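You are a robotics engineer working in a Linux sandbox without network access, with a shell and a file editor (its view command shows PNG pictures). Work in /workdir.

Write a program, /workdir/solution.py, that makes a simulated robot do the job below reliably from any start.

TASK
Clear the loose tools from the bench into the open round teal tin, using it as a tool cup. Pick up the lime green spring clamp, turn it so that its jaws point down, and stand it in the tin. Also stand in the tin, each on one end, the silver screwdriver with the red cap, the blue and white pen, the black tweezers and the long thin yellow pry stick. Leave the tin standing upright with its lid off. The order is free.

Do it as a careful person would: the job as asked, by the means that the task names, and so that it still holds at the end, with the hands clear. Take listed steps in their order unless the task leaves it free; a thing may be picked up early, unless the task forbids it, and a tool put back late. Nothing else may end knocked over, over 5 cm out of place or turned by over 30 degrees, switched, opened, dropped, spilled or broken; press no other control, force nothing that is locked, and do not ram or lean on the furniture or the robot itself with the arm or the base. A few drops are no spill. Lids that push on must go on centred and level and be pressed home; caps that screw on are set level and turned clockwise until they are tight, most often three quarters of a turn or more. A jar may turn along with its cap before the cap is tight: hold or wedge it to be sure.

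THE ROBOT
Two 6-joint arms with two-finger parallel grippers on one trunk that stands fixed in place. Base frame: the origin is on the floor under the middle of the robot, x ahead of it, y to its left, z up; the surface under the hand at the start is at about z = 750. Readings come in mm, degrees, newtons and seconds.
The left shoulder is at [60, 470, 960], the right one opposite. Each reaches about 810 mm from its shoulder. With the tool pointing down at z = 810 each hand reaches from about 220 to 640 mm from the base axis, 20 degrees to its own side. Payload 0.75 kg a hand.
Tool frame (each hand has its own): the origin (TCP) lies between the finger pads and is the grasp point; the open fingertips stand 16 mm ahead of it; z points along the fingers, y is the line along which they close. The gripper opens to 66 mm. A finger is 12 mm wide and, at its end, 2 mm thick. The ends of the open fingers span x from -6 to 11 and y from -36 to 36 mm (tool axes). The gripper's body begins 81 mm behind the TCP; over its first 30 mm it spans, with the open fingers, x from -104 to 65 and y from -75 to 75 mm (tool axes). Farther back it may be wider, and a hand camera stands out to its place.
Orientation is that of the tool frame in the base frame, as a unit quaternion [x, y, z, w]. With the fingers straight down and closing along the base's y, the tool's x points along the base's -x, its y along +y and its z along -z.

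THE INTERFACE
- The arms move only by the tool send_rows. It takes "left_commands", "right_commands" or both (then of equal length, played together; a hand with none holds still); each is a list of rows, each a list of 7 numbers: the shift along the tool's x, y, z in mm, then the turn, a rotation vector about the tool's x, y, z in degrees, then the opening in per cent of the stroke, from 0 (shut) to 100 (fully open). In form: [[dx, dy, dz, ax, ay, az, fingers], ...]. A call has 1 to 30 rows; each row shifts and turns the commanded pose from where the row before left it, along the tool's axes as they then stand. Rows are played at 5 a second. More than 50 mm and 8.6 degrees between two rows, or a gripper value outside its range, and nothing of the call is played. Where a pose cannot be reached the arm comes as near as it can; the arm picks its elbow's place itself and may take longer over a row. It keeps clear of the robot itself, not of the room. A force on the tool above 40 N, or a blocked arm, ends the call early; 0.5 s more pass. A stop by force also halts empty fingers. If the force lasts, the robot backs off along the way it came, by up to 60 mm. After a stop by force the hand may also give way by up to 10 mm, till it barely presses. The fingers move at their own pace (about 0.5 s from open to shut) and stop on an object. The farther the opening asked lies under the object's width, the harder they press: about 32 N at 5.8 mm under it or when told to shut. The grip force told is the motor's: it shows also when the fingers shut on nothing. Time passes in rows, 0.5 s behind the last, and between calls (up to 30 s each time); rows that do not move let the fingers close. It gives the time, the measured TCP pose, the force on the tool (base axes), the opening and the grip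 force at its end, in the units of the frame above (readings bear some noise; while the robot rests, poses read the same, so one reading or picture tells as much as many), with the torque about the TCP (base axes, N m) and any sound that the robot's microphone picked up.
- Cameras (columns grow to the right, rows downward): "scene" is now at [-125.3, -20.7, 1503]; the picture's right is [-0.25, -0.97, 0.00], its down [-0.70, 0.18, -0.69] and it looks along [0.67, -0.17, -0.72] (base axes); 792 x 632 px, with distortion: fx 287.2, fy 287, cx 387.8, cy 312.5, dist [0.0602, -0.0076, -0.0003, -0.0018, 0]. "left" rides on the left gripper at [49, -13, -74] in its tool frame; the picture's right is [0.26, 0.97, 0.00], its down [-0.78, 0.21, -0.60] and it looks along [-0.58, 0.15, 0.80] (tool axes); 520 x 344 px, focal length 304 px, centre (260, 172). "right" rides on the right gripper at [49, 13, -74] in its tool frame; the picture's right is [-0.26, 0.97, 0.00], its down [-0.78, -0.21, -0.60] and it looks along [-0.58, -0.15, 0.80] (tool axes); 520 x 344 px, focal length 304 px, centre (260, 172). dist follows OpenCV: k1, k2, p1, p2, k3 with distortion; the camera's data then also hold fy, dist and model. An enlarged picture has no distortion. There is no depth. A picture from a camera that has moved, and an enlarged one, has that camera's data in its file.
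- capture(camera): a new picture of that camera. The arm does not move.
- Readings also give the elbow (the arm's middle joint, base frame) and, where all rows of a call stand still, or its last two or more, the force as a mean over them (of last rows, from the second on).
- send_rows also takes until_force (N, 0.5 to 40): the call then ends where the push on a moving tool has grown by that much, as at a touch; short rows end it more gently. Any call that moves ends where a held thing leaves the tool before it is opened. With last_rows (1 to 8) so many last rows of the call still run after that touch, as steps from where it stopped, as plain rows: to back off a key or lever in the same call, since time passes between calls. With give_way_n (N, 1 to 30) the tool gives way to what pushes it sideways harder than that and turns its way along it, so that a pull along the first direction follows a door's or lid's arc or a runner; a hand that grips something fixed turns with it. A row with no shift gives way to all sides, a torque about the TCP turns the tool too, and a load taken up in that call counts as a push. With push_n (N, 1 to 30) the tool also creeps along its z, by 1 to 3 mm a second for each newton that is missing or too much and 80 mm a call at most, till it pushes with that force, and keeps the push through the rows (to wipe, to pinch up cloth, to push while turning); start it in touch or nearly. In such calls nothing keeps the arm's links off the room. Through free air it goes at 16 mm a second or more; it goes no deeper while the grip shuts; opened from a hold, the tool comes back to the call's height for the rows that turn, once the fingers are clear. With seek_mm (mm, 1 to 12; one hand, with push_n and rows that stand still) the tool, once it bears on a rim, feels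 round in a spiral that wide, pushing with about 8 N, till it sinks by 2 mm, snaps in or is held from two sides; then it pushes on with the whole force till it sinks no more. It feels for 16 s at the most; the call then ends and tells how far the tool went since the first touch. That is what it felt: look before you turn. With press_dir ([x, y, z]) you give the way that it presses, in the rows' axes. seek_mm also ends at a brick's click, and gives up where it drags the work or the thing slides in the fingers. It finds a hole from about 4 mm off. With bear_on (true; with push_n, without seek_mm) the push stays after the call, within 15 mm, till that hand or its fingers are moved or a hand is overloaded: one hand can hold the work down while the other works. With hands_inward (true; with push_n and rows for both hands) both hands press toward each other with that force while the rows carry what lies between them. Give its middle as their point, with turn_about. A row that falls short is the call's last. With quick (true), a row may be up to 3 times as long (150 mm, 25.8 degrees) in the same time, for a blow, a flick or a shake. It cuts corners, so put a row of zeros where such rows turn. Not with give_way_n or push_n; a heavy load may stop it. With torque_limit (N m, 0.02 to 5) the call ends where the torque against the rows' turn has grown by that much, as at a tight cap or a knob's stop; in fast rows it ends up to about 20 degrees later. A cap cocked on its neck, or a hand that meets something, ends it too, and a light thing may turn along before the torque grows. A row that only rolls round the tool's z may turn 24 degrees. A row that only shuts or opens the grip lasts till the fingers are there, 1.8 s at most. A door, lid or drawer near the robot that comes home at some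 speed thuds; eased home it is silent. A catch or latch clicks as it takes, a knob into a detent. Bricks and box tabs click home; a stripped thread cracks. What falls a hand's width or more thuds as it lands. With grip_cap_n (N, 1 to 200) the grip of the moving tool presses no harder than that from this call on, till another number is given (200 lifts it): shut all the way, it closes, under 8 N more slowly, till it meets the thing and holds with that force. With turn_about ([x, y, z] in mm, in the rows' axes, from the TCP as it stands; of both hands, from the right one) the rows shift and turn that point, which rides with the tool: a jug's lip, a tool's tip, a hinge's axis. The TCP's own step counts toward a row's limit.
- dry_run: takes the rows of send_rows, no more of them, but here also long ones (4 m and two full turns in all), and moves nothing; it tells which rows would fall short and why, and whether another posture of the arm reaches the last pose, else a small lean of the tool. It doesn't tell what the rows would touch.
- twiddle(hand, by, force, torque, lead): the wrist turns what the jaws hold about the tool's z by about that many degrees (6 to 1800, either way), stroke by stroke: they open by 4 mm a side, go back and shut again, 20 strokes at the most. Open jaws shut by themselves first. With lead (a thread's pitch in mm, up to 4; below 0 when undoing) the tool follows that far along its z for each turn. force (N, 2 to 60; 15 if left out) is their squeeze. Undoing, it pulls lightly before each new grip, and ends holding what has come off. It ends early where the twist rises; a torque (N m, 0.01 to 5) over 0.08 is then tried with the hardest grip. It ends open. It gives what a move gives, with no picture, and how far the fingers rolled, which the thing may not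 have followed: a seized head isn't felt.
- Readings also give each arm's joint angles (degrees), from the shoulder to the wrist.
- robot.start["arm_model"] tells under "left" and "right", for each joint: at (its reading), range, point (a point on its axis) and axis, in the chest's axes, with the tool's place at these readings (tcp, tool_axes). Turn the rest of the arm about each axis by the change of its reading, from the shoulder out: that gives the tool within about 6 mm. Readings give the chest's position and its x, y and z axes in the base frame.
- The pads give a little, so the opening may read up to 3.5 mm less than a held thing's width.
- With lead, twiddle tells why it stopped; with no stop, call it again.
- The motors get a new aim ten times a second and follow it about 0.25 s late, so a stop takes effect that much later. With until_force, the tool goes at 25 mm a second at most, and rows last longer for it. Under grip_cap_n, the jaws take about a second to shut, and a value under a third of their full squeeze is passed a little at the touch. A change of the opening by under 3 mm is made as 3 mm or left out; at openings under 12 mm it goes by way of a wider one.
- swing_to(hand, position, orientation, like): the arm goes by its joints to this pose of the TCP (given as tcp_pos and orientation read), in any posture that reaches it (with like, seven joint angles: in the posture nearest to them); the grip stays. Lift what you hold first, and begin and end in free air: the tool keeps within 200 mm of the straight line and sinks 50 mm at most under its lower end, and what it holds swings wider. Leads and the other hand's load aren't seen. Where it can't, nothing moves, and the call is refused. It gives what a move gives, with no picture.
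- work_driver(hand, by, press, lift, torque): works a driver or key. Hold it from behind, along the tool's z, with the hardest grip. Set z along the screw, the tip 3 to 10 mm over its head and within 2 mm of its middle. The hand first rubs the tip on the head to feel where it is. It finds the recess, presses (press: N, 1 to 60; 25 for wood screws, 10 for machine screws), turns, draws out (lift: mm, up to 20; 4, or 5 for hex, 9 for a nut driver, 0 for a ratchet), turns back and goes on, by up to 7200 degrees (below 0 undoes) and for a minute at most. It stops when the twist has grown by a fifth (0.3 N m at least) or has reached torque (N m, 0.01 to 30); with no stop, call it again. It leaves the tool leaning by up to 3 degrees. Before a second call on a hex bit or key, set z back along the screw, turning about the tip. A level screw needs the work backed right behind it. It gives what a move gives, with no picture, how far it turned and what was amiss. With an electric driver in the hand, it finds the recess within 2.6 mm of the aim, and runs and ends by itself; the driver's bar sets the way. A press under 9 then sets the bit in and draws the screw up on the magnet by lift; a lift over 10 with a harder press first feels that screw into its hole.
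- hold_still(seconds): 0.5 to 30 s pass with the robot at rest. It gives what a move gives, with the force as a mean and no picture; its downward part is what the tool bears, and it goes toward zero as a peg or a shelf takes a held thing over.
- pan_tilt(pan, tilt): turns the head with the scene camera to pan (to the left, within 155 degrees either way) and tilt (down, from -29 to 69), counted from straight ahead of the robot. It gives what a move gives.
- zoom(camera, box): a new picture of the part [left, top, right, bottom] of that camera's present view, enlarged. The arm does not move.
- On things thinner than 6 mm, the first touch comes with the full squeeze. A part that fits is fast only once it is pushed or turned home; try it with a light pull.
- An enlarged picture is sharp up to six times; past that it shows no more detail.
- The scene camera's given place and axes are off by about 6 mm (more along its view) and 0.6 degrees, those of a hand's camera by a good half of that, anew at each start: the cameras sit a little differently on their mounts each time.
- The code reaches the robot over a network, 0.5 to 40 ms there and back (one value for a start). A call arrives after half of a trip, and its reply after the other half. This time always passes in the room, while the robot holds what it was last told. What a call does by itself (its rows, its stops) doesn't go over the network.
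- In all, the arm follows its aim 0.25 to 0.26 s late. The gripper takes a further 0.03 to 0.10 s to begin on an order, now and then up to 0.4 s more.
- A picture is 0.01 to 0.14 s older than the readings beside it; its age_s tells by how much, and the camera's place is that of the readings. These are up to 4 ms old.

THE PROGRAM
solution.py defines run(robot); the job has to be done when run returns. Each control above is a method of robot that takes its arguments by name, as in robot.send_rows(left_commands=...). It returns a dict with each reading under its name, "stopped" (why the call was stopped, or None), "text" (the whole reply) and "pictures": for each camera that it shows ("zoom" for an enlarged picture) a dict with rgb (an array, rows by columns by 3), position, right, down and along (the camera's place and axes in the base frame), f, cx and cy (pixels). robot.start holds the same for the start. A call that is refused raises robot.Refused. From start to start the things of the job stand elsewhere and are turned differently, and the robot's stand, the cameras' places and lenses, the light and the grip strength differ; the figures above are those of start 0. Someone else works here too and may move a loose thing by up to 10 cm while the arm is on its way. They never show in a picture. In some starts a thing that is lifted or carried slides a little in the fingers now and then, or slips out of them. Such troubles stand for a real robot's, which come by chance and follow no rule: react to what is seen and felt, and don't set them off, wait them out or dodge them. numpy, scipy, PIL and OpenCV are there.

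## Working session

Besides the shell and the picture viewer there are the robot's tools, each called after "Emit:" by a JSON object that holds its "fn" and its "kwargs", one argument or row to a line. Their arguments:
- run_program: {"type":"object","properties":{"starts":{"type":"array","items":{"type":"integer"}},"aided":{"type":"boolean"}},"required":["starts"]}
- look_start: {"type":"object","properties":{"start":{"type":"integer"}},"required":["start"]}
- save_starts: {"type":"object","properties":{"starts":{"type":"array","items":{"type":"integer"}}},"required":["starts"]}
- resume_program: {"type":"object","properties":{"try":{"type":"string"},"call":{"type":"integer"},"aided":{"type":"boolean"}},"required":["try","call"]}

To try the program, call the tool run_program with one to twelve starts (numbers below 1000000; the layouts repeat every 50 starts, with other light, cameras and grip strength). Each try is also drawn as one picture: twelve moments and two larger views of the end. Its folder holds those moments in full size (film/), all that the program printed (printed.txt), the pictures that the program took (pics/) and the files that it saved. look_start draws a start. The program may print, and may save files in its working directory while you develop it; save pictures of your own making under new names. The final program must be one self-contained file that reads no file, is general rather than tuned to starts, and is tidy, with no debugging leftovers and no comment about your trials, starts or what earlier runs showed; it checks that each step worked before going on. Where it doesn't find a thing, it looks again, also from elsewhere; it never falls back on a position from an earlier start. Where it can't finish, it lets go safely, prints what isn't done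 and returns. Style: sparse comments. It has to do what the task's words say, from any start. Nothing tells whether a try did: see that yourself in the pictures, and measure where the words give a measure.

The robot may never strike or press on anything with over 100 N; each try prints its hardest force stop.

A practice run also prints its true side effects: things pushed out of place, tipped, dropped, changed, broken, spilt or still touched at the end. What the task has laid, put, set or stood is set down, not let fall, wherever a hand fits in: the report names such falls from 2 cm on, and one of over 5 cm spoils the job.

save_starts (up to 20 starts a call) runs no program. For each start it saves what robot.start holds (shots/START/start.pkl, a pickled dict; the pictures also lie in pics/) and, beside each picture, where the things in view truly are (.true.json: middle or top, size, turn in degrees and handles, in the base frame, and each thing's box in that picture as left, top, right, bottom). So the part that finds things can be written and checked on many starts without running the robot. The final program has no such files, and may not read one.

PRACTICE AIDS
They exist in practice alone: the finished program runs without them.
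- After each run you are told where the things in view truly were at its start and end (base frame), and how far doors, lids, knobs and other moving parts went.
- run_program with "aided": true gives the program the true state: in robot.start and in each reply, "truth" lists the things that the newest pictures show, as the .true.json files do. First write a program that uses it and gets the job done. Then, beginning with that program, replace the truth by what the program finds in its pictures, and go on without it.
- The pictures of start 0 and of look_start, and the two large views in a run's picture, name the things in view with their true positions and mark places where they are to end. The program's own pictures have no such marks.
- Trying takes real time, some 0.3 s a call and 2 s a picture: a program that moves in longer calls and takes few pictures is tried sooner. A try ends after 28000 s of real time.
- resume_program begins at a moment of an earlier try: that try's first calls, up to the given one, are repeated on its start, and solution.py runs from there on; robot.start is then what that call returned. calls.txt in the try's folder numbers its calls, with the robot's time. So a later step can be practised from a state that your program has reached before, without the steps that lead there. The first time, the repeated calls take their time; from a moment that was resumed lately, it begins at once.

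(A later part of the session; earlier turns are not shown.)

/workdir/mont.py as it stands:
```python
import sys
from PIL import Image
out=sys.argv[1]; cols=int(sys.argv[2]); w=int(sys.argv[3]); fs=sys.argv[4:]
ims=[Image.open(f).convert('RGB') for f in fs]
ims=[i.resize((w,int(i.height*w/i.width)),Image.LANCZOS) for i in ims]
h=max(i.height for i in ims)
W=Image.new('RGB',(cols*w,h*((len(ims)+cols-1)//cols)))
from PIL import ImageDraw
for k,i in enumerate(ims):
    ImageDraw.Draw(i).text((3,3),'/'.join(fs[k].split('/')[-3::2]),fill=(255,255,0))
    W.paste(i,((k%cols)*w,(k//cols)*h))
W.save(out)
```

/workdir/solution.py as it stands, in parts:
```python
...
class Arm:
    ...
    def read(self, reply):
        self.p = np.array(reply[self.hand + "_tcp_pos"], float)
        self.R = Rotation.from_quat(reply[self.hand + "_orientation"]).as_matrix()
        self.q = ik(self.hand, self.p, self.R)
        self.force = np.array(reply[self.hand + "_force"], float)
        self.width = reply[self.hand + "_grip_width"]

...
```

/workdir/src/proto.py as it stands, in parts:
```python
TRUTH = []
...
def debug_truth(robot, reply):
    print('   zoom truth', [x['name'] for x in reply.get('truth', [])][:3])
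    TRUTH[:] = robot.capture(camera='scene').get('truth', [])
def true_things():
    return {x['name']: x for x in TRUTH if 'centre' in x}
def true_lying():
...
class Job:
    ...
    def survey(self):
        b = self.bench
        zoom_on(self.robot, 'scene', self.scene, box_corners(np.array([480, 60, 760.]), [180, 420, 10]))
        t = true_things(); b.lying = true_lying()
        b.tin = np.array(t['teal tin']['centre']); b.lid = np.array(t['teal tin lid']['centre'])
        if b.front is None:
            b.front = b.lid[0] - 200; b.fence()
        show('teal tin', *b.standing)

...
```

Emit:
{"fn": "run_program", "kwargs": {
  "starts": [1],
  "aided": true
}}

```text
start 1: the program crashed; ended at 7 s after 4 calls; force stops 0; side effects: none; picture: runs/007_start1/film.png
truly, at the start (base frame, mm): lime spring clamp middle [441.0, -138.0, 755.0], turned -114.0 degrees; teal tin top [442.0, 89.0, 754.0], turned -42.0 degrees; red capped screwdriver middle [372.0, 162.0, 755.0], turned 94.0 degrees; blue pen middle [512.0, -139.0, 755.0], turned 79.0 degrees; black tweezers middle [470.0, 291.0, 754.0], turned -86.0 degrees; yellow pry stick middle [426.0, 308.0, 752.0], turned 110.0 degrees; clamp arm middle [426.0, -131.0, 755.0], turned to -0.0 degrees (shut 0.0, open 28.0); teal tin middle [442.0, 89.0, 781.0], turned -42.0 degrees; red capped screwdriver swivel middle [368.0, 227.0, 755.0], turned to -0.0 degrees (shut 0.0, open 360.0); black tweezers leg middle [466.0, 291.0, 754.0], turned to -0.0 degrees (shut 0.0, open 4.0); teal tin lid middle [550.0, 380.0, 755.0], turned -90.0 degrees; glue brush middle [620.0, -62.0, 754.0], turned -90.0 degrees; test button middle [645.0, 25.0, 773.0], slid to -0.0 (shut 0.0, open 2.0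); heating plate switch middle [663.0, 310.0, 782.0], turned to -9.0 degrees (shut -9.0, open 9.0); heat dial middle [653.0, 164.0, 779.0], turned to 0.0 degrees (shut 0.0, open 180.0); logic board middle [635.0, -160.0, 751.0], turned -86.0 degrees
truly, at the end (base frame, mm): lime spring clamp middle [441.0, -138.0, 755.0], turned -114.0 degrees; teal tin top [442.0, 89.0, 754.0], turned -42.0 degrees; red capped screwdriver middle [372.0, 162.0, 755.0], turned 94.0 degrees; blue pen middle [512.0, -139.0, 755.0], turned 79.0 degrees; black tweezers middle [470.0, 291.0, 754.0], turned -86.0 degrees; yellow pry stick middle [426.0, 308.0, 752.0], turned 110.0 degrees; squeezed glue tube middle [498.0, 644.0, 757.0], turned -90.0 degrees; black tweezers leg middle [466.0, 291.0, 754.0], turned to -0.0 degrees (shut 0.0, open 4.0); red capped screwdriver swivel middle [368.0, 227.0, 755.0], turned to -0.0 degrees (shut 0.0, open 360.0); teal tin lid middle [550.0, 380.0, 755.0], turned -90.0 degrees; blue test board middle [623.0, 544.0, 757.0], turned -45.0 degrees; curing button middle [670.0, -440.0, 813.0], slid to -0.0 (shut 0.0, open 2.0); right white box middle [592.0, 681.0, 778.0], turned -93.0 degrees; shielded earpiece speaker middle [647.0, 380.0, 754.0], turned -88.0 degrees; removed phone display middle [624.0, 719.0, 807.0], turned -128.0 degrees; glue pot lid middle [638.0, -303.0, 766.0], turned -90.0 degrees
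truly, parts that move: clamp arm turns from 0 (shut) to 28 (open) degrees: -0 at the start, -0 to -0 on the way, -0 at the end; red capped screwdriver swivel turns from 0 (shut) to 360 (open) degrees: -0 at the start, -0 to -0 on the way, -0 at the end; black tweezers leg turns from 0 (shut) to 4 (open) degrees: -0 at the start, -0 to -0 on the way, -0 at the end; test button slides from 0 (shut) to 2 (open) mm: -0 at the start, -0 to -0 on the way, -0 at the end; heating plate switch turns from -9 (shut) to 9 (open) degrees: -9 at the start, -9 to -9 on the way, -9 at the end; heat dial turns from 0 (shut) to 180 (open) degrees: 0 at the start, 0 to 0 on the way, 0 at the end; curing button slides from 0 (shut) to 2 (open) mm: -0 at the start, -0 to -0 on the way, -0 at the end
   zoom truth ['lime spring clamp', 'teal tin', 'red capped screwdriver']
Traceback (most recent call last):
  File "solution.py", line 725, in run
    Job(robot).run()
    ~~~~~~~~~~~~~~^^
  File "solution.py", line 711, in run
    self.survey()
    ~~~~~~~~~~~^^
  File "solution.py", line 624, in survey
    b.tin = np.array(t['teal tin']['centre']); b.lid = np.array(t['teal tin lid']['centre'])
                     ~^^^^^^^^^^^^
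KeyError: 'teal tin'
```

```bash
cd /workdir; python3 - <<'E'
s=open('src/proto.py').read()
s=s.replace("""    print('   zoom truth', [x['name'] for x in reply.get('truth', [])][:3])
    TRUTH[:] = robot.capture(camera='scene').get('truth', [])
""","""    TRUTH[:] = reply.get('truth', [])
""")
s=s.replace("""    return {x['name']: x for x in TRUTH if 'centre' in x}""","""    t = {x['name']: dict(x, centre=x['top']) for x in TRUTH if 'top' in x}
    t.update({x['name']: x for x in TRUTH if 'centre' in x})
    return t""")
s=s.replace("; b.lid = np.array(t['teal tin lid']['centre'])","")
s=s.replace("            b.front = b.lid[0] - 200","            b.lid = np.array([x for x in self.robot.start['truth'] + TRUTH if x['name'] == 'teal tin lid'][0]['centre']); b.front = b.lid[0] - 200")
open('src/proto.py','w').write(s)
E
cat src/{kin,plan,arm,cam,proto}.py > solution.py
```

```text
(no output)
```

Emit:
{"fn": "run_program", "kwargs": {
  "starts": [1],
  "aided": true
}}

```text
start 1: the program ran to its end; ended at 255 s after 186 calls; force stops 0; side effects: none; picture: runs/008_start1/film.png
truly, at the start (base frame, mm): lime spring clamp middle [441.0, -138.0, 755.0], turned -114.0 degrees; teal tin top [442.0, 89.0, 754.0], turned -42.0 degrees; red capped screwdriver middle [372.0, 162.0, 755.0], turned 94.0 degrees; blue pen middle [512.0, -139.0, 755.0], turned 79.0 degrees; black tweezers middle [470.0, 291.0, 754.0], turned -86.0 degrees; yellow pry stick middle [426.0, 308.0, 752.0], turned 110.0 degrees; clamp arm middle [426.0, -131.0, 755.0], turned to -0.0 degrees (shut 0.0, open 28.0); teal tin middle [442.0, 89.0, 781.0], turned -42.0 degrees; red capped screwdriver swivel middle [368.0, 227.0, 755.0], turned to -0.0 degrees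 (shut 0.0, open 360.0); black tweezers leg middle [466.0, 291.0, 754.0], turned to -0.0 degrees (shut 0.0, open 4.0); teal tin lid middle [550.0, 380.0, 755.0], turned -90.0 degrees; glue brush middle [620.0, -62.0, 754.0], turned -90.0 degrees; test button middle [645.0, 25.0, 773.0], slid to -0.0 (shut 0.0, open 2.0); heating plate switch middle [663.0, 310.0, 782.0], turned to -9.0 degrees (shut -9.0, open 9.0); heat dial middle [653.0, 164.0, 779.0], turned to 0.0 degrees (shut 0.0, open 180.0); logic board middle [635.0, -160.0, 751.0], turned -86.0 degrees
truly, at the end (base frame, mm): lime spring clamp middle [431.0, 102.0, 792.0], turned -18.0 degrees; teal tin top [442.0, 92.0, 754.0], turned -43.0 degrees; red capped screwdriver middle [452.0, 85.0, 802.0], turned -20.0 degrees; blue pen middle [475.0, 100.0, 846.0], turned 179.0 degrees; black tweezers middle [448.0, 74.0, 804.0], turned 166.0 degrees; yellow pry stick middle [448.0, 80.0, 808.0], turned -16.0 degrees; squeezed glue tube middle [498.0, 644.0, 757.0], turned -90.0 degrees; teal tin lid middle [550.0, 380.0, 755.0], turned -90.0 degrees; curing button middle [670.0, -440.0, 813.0], slid to -0.0 (shut 0.0, open 2.0); blue test board middle [623.0, 544.0, 757.0], turned -45.0 degrees; right white box middle [592.0, 681.0, 778.0], turned -93.0 degrees; shielded earpiece speaker middle [647.0, 380.0, 754.0], turned -88.0 degrees; glue pot lid middle [638.0, -303.0, 766.0], turned -90.0 degrees; removed phone display middle [624.0, 719.0, 807.0], turned -128.0 degrees; ultraviolet glue pot middle [638.0, -303.0, 759.0], turned -90.0 degrees
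truly, parts that move: clamp arm turns from 0 (shut) to 28 (open) degrees: -0 at the start, -0 to 28 on the way, -0 at the end; red capped screwdriver swivel turns from 0 (shut) to 360 (open) degrees: -0 at the start, -9.1 to -0 on the way, -9.1 at the end; black tweezers leg turns from 0 (shut) to 4 (open) degrees: -0 at the start, -0 to 3.9 on the way, -0 at the end; test button slides from 0 (shut) to 2 (open) mm: -0 at the start, -0 to -0 on the way, -0 at the end; heating plate switch turns from -9 (shut) to 9 (open) degrees: -9 at the start, -9 to -9 on the way, -9 at the end; heat dial turns from 0 (shut) to 180 (open) degrees: 0 at the start, 0 to 0 on the way, 0 at the end; cleaner start button slides from 0 (shut) to 2 (open) mm: -0 at the start, -0 to -0 on the way, -0 at the end; cleaner lid turns from 0 (shut) to 105 (open) degrees: -0 at the start, -0 to -0 on the way, -0 at the end
 {'centre': [441.0, 91.0, 781.0], 'yaw': -42.0, 'tilt': 0, 'foot_top_z': [750.0, 812.0]}
    TRUE teal tin {'yaw': -42.0, 'centre': [441.0, 91.0, 754.0]}
    TRUE clamp {'centre': [430.0, 101.0, 792.0], 'yaw': -18.0, 'tilt': 90, 'foot_top_z': [754.0, 830.0]}
    TRUE screwdriver {'centre': [451.0, 84.0, 802.0], 'yaw': -18.0, 'tilt': 62, 'foot_top_z': [751.0, 852.0]}
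    TRUE pen {'centre': [473.0, 98.0, 846.0], 'yaw': 177.0, 'tilt': 83, 'foot_top_z': [785.0, 907.0]}
    TRUE tweezers {'centre': [447.0, 73.0, 804.0], 'yaw': 166.0, 'tilt': 66, 'foot_top_z': [753.0, 855.0]}
PICK stick {'hand': 'left', 'name': 'stick', 'end': np.float64(-1.0), 'reach': np.float64(98.0), 'tilt': np.float64(12.0), 'roll': np.float64(0.0), 'skew': np.float64(0.0), 'opening': np.float64(30.0), 'cost': np.float64(0.8741743014416192), 'azimuth': 60}
  near [ 2.8 -0.4 12.4]
   down [414.1 346.9 777. ] 5.8 [ 0.8 -1.4  7. ]
   down [414.2 346.9 775.1] 5.9 [ 2.1 -0.5  7.2]
   down [414.  346.9 773.5] 6.3 [2.3 0.1 6. ]
   down [413.8 347.  770.3] 5.1 [0.5 0.2 6.1]
   down [414.3 347.1 768.9] 5.7 [3.7 0.4 6. ]
   down [413.8 346.9 766.5] 5.3 [-1.2  0.3  7.7]
   down [414.  346.9 766.4] 7.2 [-1.2  1.5 11.9]
  touched True [ 2.3 -0.4  0. ]
  eased [ 2.4 -0.8  0.2] [-5.1  1.  -6.1]
  shut [ 2.8 -0.9  0.5] [-2.6  0.4  0. ] 3.6
  lifted [ 2.6 -2.1 49. ] 3.6
  held error [-4.6  1.4 -4.2] foot z error -4.1 width 3.6
    TRUE stick {'centre': [433.0, 93.0, 898.0], 'yaw': -9.0, 'tilt': 84, 'foot_top_z': [837.0, 960.0]}
    TRUE clamp arm {'centre': [444.0, 96.0, 786.0], 'now': -0.0}
  in [ 0.9  0.1 51.6] [ 1.3 -1.7  6.5] 3.6
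  in [ 0.9 -0.3 24.7] [ 2.1 -1.9  6.3] 3.6
  in [-0.1 -1.2  1.7] [-9.6  4.8  7.4] 3.6
    TRUE stick {'centre': [439.0, 88.0, 821.0], 'yaw': -8.0, 'tilt': 84, 'foot_top_z': [759.0, 882.0]}
    TRUE teal tin {'centre': [442.0, 92.0, 781.0], 'yaw': -43.0, 'tilt': 0, 'foot_top_z': [750.0, 812.0]}
    TRUE teal tin {'yaw': -43.0, 'centre': [442.0, 92.0, 754.0]}
    TRUE clamp {'centre': [431.0, 102.0, 792.0], 'yaw': -18.0, 'tilt': 90, 'foot_top_z': [754.0, 830.0]}
    TRUE screwdriver {'centre': [452.0, 85.0, 802.0], 'yaw': -20.0, 'tilt': 63, 'foot_top_z': [751.0, 853.0]}
    TRUE pen {'centre': [475.0, 100.0, 846.0], 'yaw': 179.0, 'tilt': 83, 'foot_top_z': [785.0, 907.0]}
    TRUE tweezers {'centre': [448.0, 74.0, 804.0], 'yaw': 166.0, 'tilt': 65, 'foot_top_z': [753.0, 855.0]}
    TRUE stick {'centre': [448.0, 80.0, 808.0], 'yaw': -16.0, 'tilt': 69, 'foot_top_z': [753.0, 863.0]}
```

```bash
cd /workdir; cut -c1-200 runs/008_start1/printed.txt
```

```text
    TRUE teal tin {'yaw': -42.0, 'centre': [442.0, 89.0, 754.0]}
PICK clamp {'hand': 'right', 'name': 'clamp', 'end': np.float64(1.0), 'reach': np.float64(60.0), 'tilt': np.float64(24.0), 'roll': np.float64(6.0), 'skew': np.float64(-12.0), 'opening': np.float64(60.
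  near [-1.5  0.1 13.4]
   down [ 418.1 -164.9  779. ] 8.8 [-1.6 -1.4  6.6]
   down [ 418.4 -164.7  777.8] 9.6 [2.2 1.3 6. ]
   down [ 418.6 -164.4  776.4] 10.2 [2.4 0.6 5.7]
   down [ 418.4 -164.6  773.6] 9.4 [2.9 1.1 6.1]
   down [ 417.8 -164.8  772. ] 9.8 [3.3 2.2 6.2]
   down [ 417.5 -165.1  769.6] 9.4 [2.9 1.4 5.4]
   down [ 417.  -165.4  767.9] 9.7 [0.3 1.1 6.3]
   down [ 417.2 -165.5  767.3] 11.1 [-4.9 -2.  10.7]
   down [ 417.7 -165.3  767.2] 13.0 [-6.7 -4.1 13.5]
  touched True [-2.4 -1.1 -2.1]
  eased [-2.8 -1.2 -2. ] [-0.7 -0.6 -8.5]
  shut [-3.9 -0.5 -1.6] [2.6 1.7 0.2] 13.4
  lifted [-4.8  0.1 49. ] 13.4
  held error [ 0.2 -1.2 -7.9] foot z error -11.1 width 13.2
    TRUE clamp {'centre': [442.0, 97.0, 870.0], 'yaw': 8.0, 'tilt': 84, 'foot_top_z': [831.0, 910.0]}
    TRUE clamp arm {'centre': [454.0, 93.0, 871.0], 'now': 28.0}
  in [-1.1  0.6 50.4] [-0.3  1.   4.2] 13.2
  in [-2.2 -0.7 24.5] [3.  1.6 4.6] 13.2
  in [-0.1  0.9  0.6] [-12.  -12.6   7.9] 13.2
    TRUE clamp {'centre': [436.0, 99.0, 796.0], 'yaw': 12.0, 'tilt': 83, 'foot_top_z': [757.0, 835.0]}
    TRUE teal tin {'centre': [442.0, 89.0, 781.0], 'yaw': -42.0, 'tilt': 0, 'foot_top_z': [750.0, 812.0]}
    TRUE teal tin {'yaw': -42.0, 'centre': [442.0, 89.0, 754.0]}
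    TRUE clamp {'centre': [428.0, 99.0, 790.0], 'yaw': 159.0, 'tilt': 90, 'foot_top_z': [752.0, 829.0]}
PICK screwdriver {'hand': 'left', 'name': 'screwdriver', 'end': np.float64(1.0), 'reach': np.float64(100.0), 'tilt': np.float64(19.0), 'roll': np.float64(0.0), 'skew': np.float64(0.0), 'opening': np.f
  near [-0.9 -2.6 13. ]
   down [367.2 207.1 776.6] 6.3 [-0.2 -0.1  5.7]
   down [367.2 207.1 774.6] 6.3 [1.3 0.2 6.2]
   down [367.3 206.9 773.3] 7.0 [ 1.7 -1.   6. ]
   down [367.6 206.8 771.2] 6.9 [ 2.9 -1.3  6.2]
   down [367.  206.9 769.1] 6.8 [ 1.5 -0.1  6.8]
   down [367.4 207.  767.6] 7.3 [ 2.7 -0.2  8.1]
   down [367.6 206.9 767.5] 9.2 [-2.3  4.1 13.9]
  touched True [-1.1 -2.6  1.2]
  eased [-1.4 -2.4  1.2] [-1.7  0.5 -5. ]
  shut [-1.4 -2.9  1.6] [ 0.3 -0.6  0.3] 5.0
  lifted [-1.3 -2.5 52.1] 5.0
  held error [-3.3  0.6 -0.8] foot z error -1.7 width 5.0
    TRUE screwdriver {'centre': [438.0, 89.0, 901.0], 'yaw': -3.0, 'tilt': 85, 'foot_top_z': [841.0, 961.0]}
    TRUE clamp arm {'centre': [443.0, 93.0, 793.0], 'now': -0.0}
  in [ 0.2 -1.6 51.4] [ 3.  -0.7  5. ] 5.0
  in [ 2.8  0.  26.3] [ 1.5 -2.7  5.6] 5.0
  in [0.2 0.1 1.1] [ 2.3 -1.3  5.9] 5.0
    TRUE screwdriver {'centre': [440.0, 90.0, 815.0], 'yaw': -5.0, 'tilt': 84, 'foot_top_z': [755.0, 876.0]}
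    TRUE teal tin {'centre': [442.0, 89.0, 781.0], 'yaw': -42.0, 'tilt': 0, 'foot_top_z': [750.0, 812.0]}
    TRUE teal tin {'yaw': -42.0, 'centre': [442.0, 89.0, 754.0]}
    TRUE clamp {'centre': [430.0, 101.0, 791.0], 'yaw': 159.0, 'tilt': 90, 'foot_top_z': [752.0, 830.0]}
    TRUE screwdriver {'centre': [452.0, 81.0, 802.0], 'yaw': -16.0, 'tilt': 61, 'foot_top_z': [751.0, 852.0]}
PICK pen {'hand': 'right', 'name': 'pen', 'end': np.float64(1.0), 'reach': np.float64(102.0), 'tilt': np.float64(12.0), 'roll': np.float64(0.0), 'skew': np.float64(-12.0), 'opening': np.float64(40.0),
  near [ 0.3  0.9 11.8]
   down [ 504.1 -176.9  775.8] 7.9 [-3.  -1.   5.1]
   down [ 503.5 -177.   773.2] 7.3 [-7.3 -4.1  5.6]
   down [ 503.9 -176.9  771.5] 7.6 [-6.  -2.4  5.3]
   down [ 504.1 -177.   769.8] 7.9 [-4.3 -0.9  4.7]
   down [ 504.6 -176.8  767.9] 8.0 [0.6 1.3 5.9]
   down [ 504.8 -176.6  767.3] 9.4 [3.1 2.1 4.8]
   down [ 504.5 -176.9  766.2] 10.3 [ 0.  -1.7 10.4]
  touched True [ 1.2  0.8 -0.2]
  eased [ 0.   2.  -0.3] [ 3.7  1.5 -5. ]
  shut [0.1 2.4 0.1] [-0.5 -0.5  0. ] 9.4
  lifted [-1.4  3.9 48.3] 9.4
  held error [-1.8 -1.  -5.3] foot z error -7.4 width 9.2
    TRUE pen {'centre': [441.0, 103.0, 904.0], 'yaw': -158.0, 'tilt': 84, 'foot_top_z': [835.0, 972.0]}
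    TRUE clamp arm {'centre': [444.0, 94.0, 793.0], 'now': -0.0}
  in [ 0.4  1.2 52.4] [2.4 2.6 4.9] 9.2
  in [ 0.6  2.2 37.2] [0.5 0.6 9.2] 9.2
  in [ 8.5  0.5 33.3] [-5.8 -7.2 19.2] 9.2
    TRUE pen {'centre': [451.0, 103.0, 856.0], 'yaw': -153.0, 'tilt': 83, 'foot_top_z': [788.0, 924.0]}
    TRUE teal tin {'centre': [441.0, 90.0, 781.0], 'yaw': -41.0, 'tilt': 0, 'foot_top_z': [750.0, 812.0]}
    TRUE teal tin {'yaw': -41.0, 'centre': [441.0, 90.0, 754.0]}
    TRUE clamp {'centre': [429.0, 98.0, 792.0], 'yaw': -17.0, 'tilt': 89, 'foot_top_z': [754.0, 830.0]}
    TRUE screwdriver {'centre': [450.0, 81.0, 802.0], 'yaw': -17.0, 'tilt': 62, 'foot_top_z': [751.0, 852.0]}
    TRUE pen {'centre': [472.0, 95.0, 845.0], 'yaw': 178.0, 'tilt': 83, 'foot_top_z': [785.0, 906.0]}
PICK tweezers {'hand': 'left', 'name': 'tweezers', 'end': np.float64(1.0), 'reach': np.float64(90.0), 'tilt': np.float64(19.0), 'roll': np.float64(0.0), 'skew': np.float64(0.0), 'opening': np.float64(
  near [ 0.2 -0.5 11.8]
   down [465.7 331.9 776.5] 6.9 [ 2.3 -0.5  4.6]
   down [464.9 332.5 773.9] 6.3 [ 3.2 -0.3  4.5]
   down [464.7 332.9 771.6] 6.0 [-1.3 -0.2  5.8]
   down [464.1 332.8 769.3] 5.7 [-4.   0.3  6.1]
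   down [465.3 332.7 768.3] 6.7 [ 2.8 -1.   6.4]
   down [464.6 332.8 766.9] 7.3 [-4.2  1.5  7.2]
   down [464.9 332.8 766.9] 9.3 [-2.4  1.8 12.2]
  touched True [-0.7  0.4  0.6]
  eased [-1.5  0.1  0.3] [ 8.3 -0.2 -6.1]
  shut [-2.2 -0.2  0.6] [ 7.6 -1.1  0.5] 2.9
  lifted [-4.7 -1.1 50.4] 2.9
  held error [-3.7  1.2 -5.7] foot z error -6.6 width 2.9
    TRUE tweezers {'centre': [437.0, 77.0, 892.0], 'yaw': 150.0, 'tilt': 82, 'foot_top_z': [836.0, 949.0]}
    TRUE clamp arm {'centre': [443.0, 93.0, 785.0], 'now': -0.0}
  in [-0.8 -2.6 51.6] [ 0.8 -2.3  5.6] 2.9
  in [-0.8 -0.5 24.7] [ 1.  -1.4  5.3] 2.9
  in [ 1.2  1.2 -0.1] [-9.8  6.3  6. ] 2.9
    TRUE tweezers {'centre': [442.0, 77.0, 812.0], 'yaw': 150.0, 'tilt': 81, 'foot_top_z': [756.0, 869.0]}
    TRUE teal tin {'centre': [441.0, 91.0, 781.0], 'yaw': -42.0, 'tilt': 0, 'foot_top_z': [750.0, 812.0]}
    TRUE teal tin {'yaw': -42.0, 'centre': [441.0, 91.0, 754.0]}
    TRUE clamp {'centre': [430.0, 101.0, 792.0], 'yaw': -18.0, 'tilt': 90, 'foot_top_z': [754.0, 830.0]}
    TRUE screwdriver {'centre': [451.0, 84.0, 802.0], 'yaw': -18.0, 'tilt': 62, 'foot_top_z': [751.0, 852.0]}
    TRUE pen {'centre': [473.0, 98.0, 846.0], 'yaw': 177.0, 'tilt': 83, 'foot_top_z': [785.0, 907.0]}
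    TRUE tweezers {'centre': [447.0, 73.0, 804.0], 'yaw': 166.0, 'tilt': 66, 'foot_top_z': [753.0, 855.0]}
PICK stick {'hand': 'left', 'name': 'stick', 'end': np.float64(-1.0), 'reach': np.float64(98.0), 'tilt': np.float64(12.0), 'roll': np.float64(0.0), 'skew': np.float64(0.0), 'opening': np.float64(30.0)
  near [ 2.8 -0.4 12.4]
   down [414.1 346.9 777. ] 5.8 [ 0.8 -1.4  7. ]
   down [414.2 346.9 775.1] 5.9 [ 2.1 -0.5  7.2]
   down [414.  346.9 773.5] 6.3 [2.3 0.1 6. ]
   down [413.8 347.  770.3] 5.1 [0.5 0.2 6.1]
   down [414.3 347.1 768.9] 5.7 [3.7 0.4 6. ]
   down [413.8 346.9 766.5] 5.3 [-1.2  0.3  7.7]
   down [414.  346.9 766.4] 7.2 [-1.2  1.5 11.9]
  touched True [ 2.3 -0.4  0. ]
  eased [ 2.4 -0.8  0.2] [-5.1  1.  -6.1]
  shut [ 2.8 -0.9  0.5] [-2.6  0.4  0. ] 3.6
  lifted [ 2.6 -2.1 49. ] 3.6
  held error [-4.6  1.4 -4.2] foot z error -4.1 width 3.6
    TRUE stick {'centre': [433.0, 93.0, 898.0], 'yaw': -9.0, 'tilt': 84, 'foot_top_z': [837.0, 960.0]}
    TRUE clamp arm {'centre': [444.0, 96.0, 786.0], 'now': -0.0}
  in [ 0.9  0.1 51.6] [ 1.3 -1.7  6.5] 3.6
  in [ 0.9 -0.3 24.7] [ 2.1 -1.9  6.3] 3.6
  in [-0.1 -1.2  1.7] [-9.6  4.8  7.4] 3.6
    TRUE stick {'centre': [439.0, 88.0, 821.0], 'yaw': -8.0, 'tilt': 84, 'foot_top_z': [759.0, 882.0]}
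    TRUE teal tin {'centre': [442.0, 92.0, 781.0], 'yaw': -43.0, 'tilt': 0, 'foot_top_z': [750.0, 812.0]}
    TRUE teal tin {'yaw': -43.0, 'centre': [442.0, 92.0, 754.0]}
    TRUE clamp {'centre': [431.0, 102.0, 792.0], 'yaw': -18.0, 'tilt': 90, 'foot_top_z': [754.0, 830.0]}
    TRUE screwdriver {'centre': [452.0, 85.0, 802.0], 'yaw': -20.0, 'tilt': 63, 'foot_top_z': [751.0, 853.0]}
    TRUE pen {'centre': [475.0, 100.0, 846.0], 'yaw': 179.0, 'tilt': 83, 'foot_top_z': [785.0, 907.0]}
    TRUE tweezers {'centre': [448.0, 74.0, 804.0], 'yaw': 166.0, 'tilt': 65, 'foot_top_z': [753.0, 855.0]}
    TRUE stick {'centre': [448.0, 80.0, 808.0], 'yaw': -16.0, 'tilt': 69, 'foot_top_z': [753.0, 863.0]}
```

```bash
cd /workdir; cd runs/008_start1/pics; ls *.png | tr '\n' ' '; cd /workdir; P=runs/008_start1/pics; python3 mont.py v/a.png 4 480 $(ls $P/*.png | tail -n +4 | head -20)
```

```text
000_left.png 000_right.png 000_scene.png 004_zoom.png 008_right.png 010_right.png 023_right.png 034_left.png 035_zoom.png 043_zoom.png 044_left.png 049_left.png 053_zoom.png 056_left.png 058_left.png 069_left.png 079_right.png 080_zoom.png 086_zoom.png 087_right.png 092_right.png 096_zoom.png 100_right.png 102_right.png 113_right.png 119_left.png 120_zoom.png 126_zoom.png 127_left.png 132_left.png 136_zoom.png 138_left.png 140_left.png 151_left.png 157_right.png 158_zoom.png 166_zoom.png 167_right.png 171_right.png 175_zoom.png 177_left.png 179_left.png 190_left.png 198_right.png 199_zoom.png 206_zoom.png 207_right.png 211_right.png 215_zoom.png 216_zoom.png 
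```

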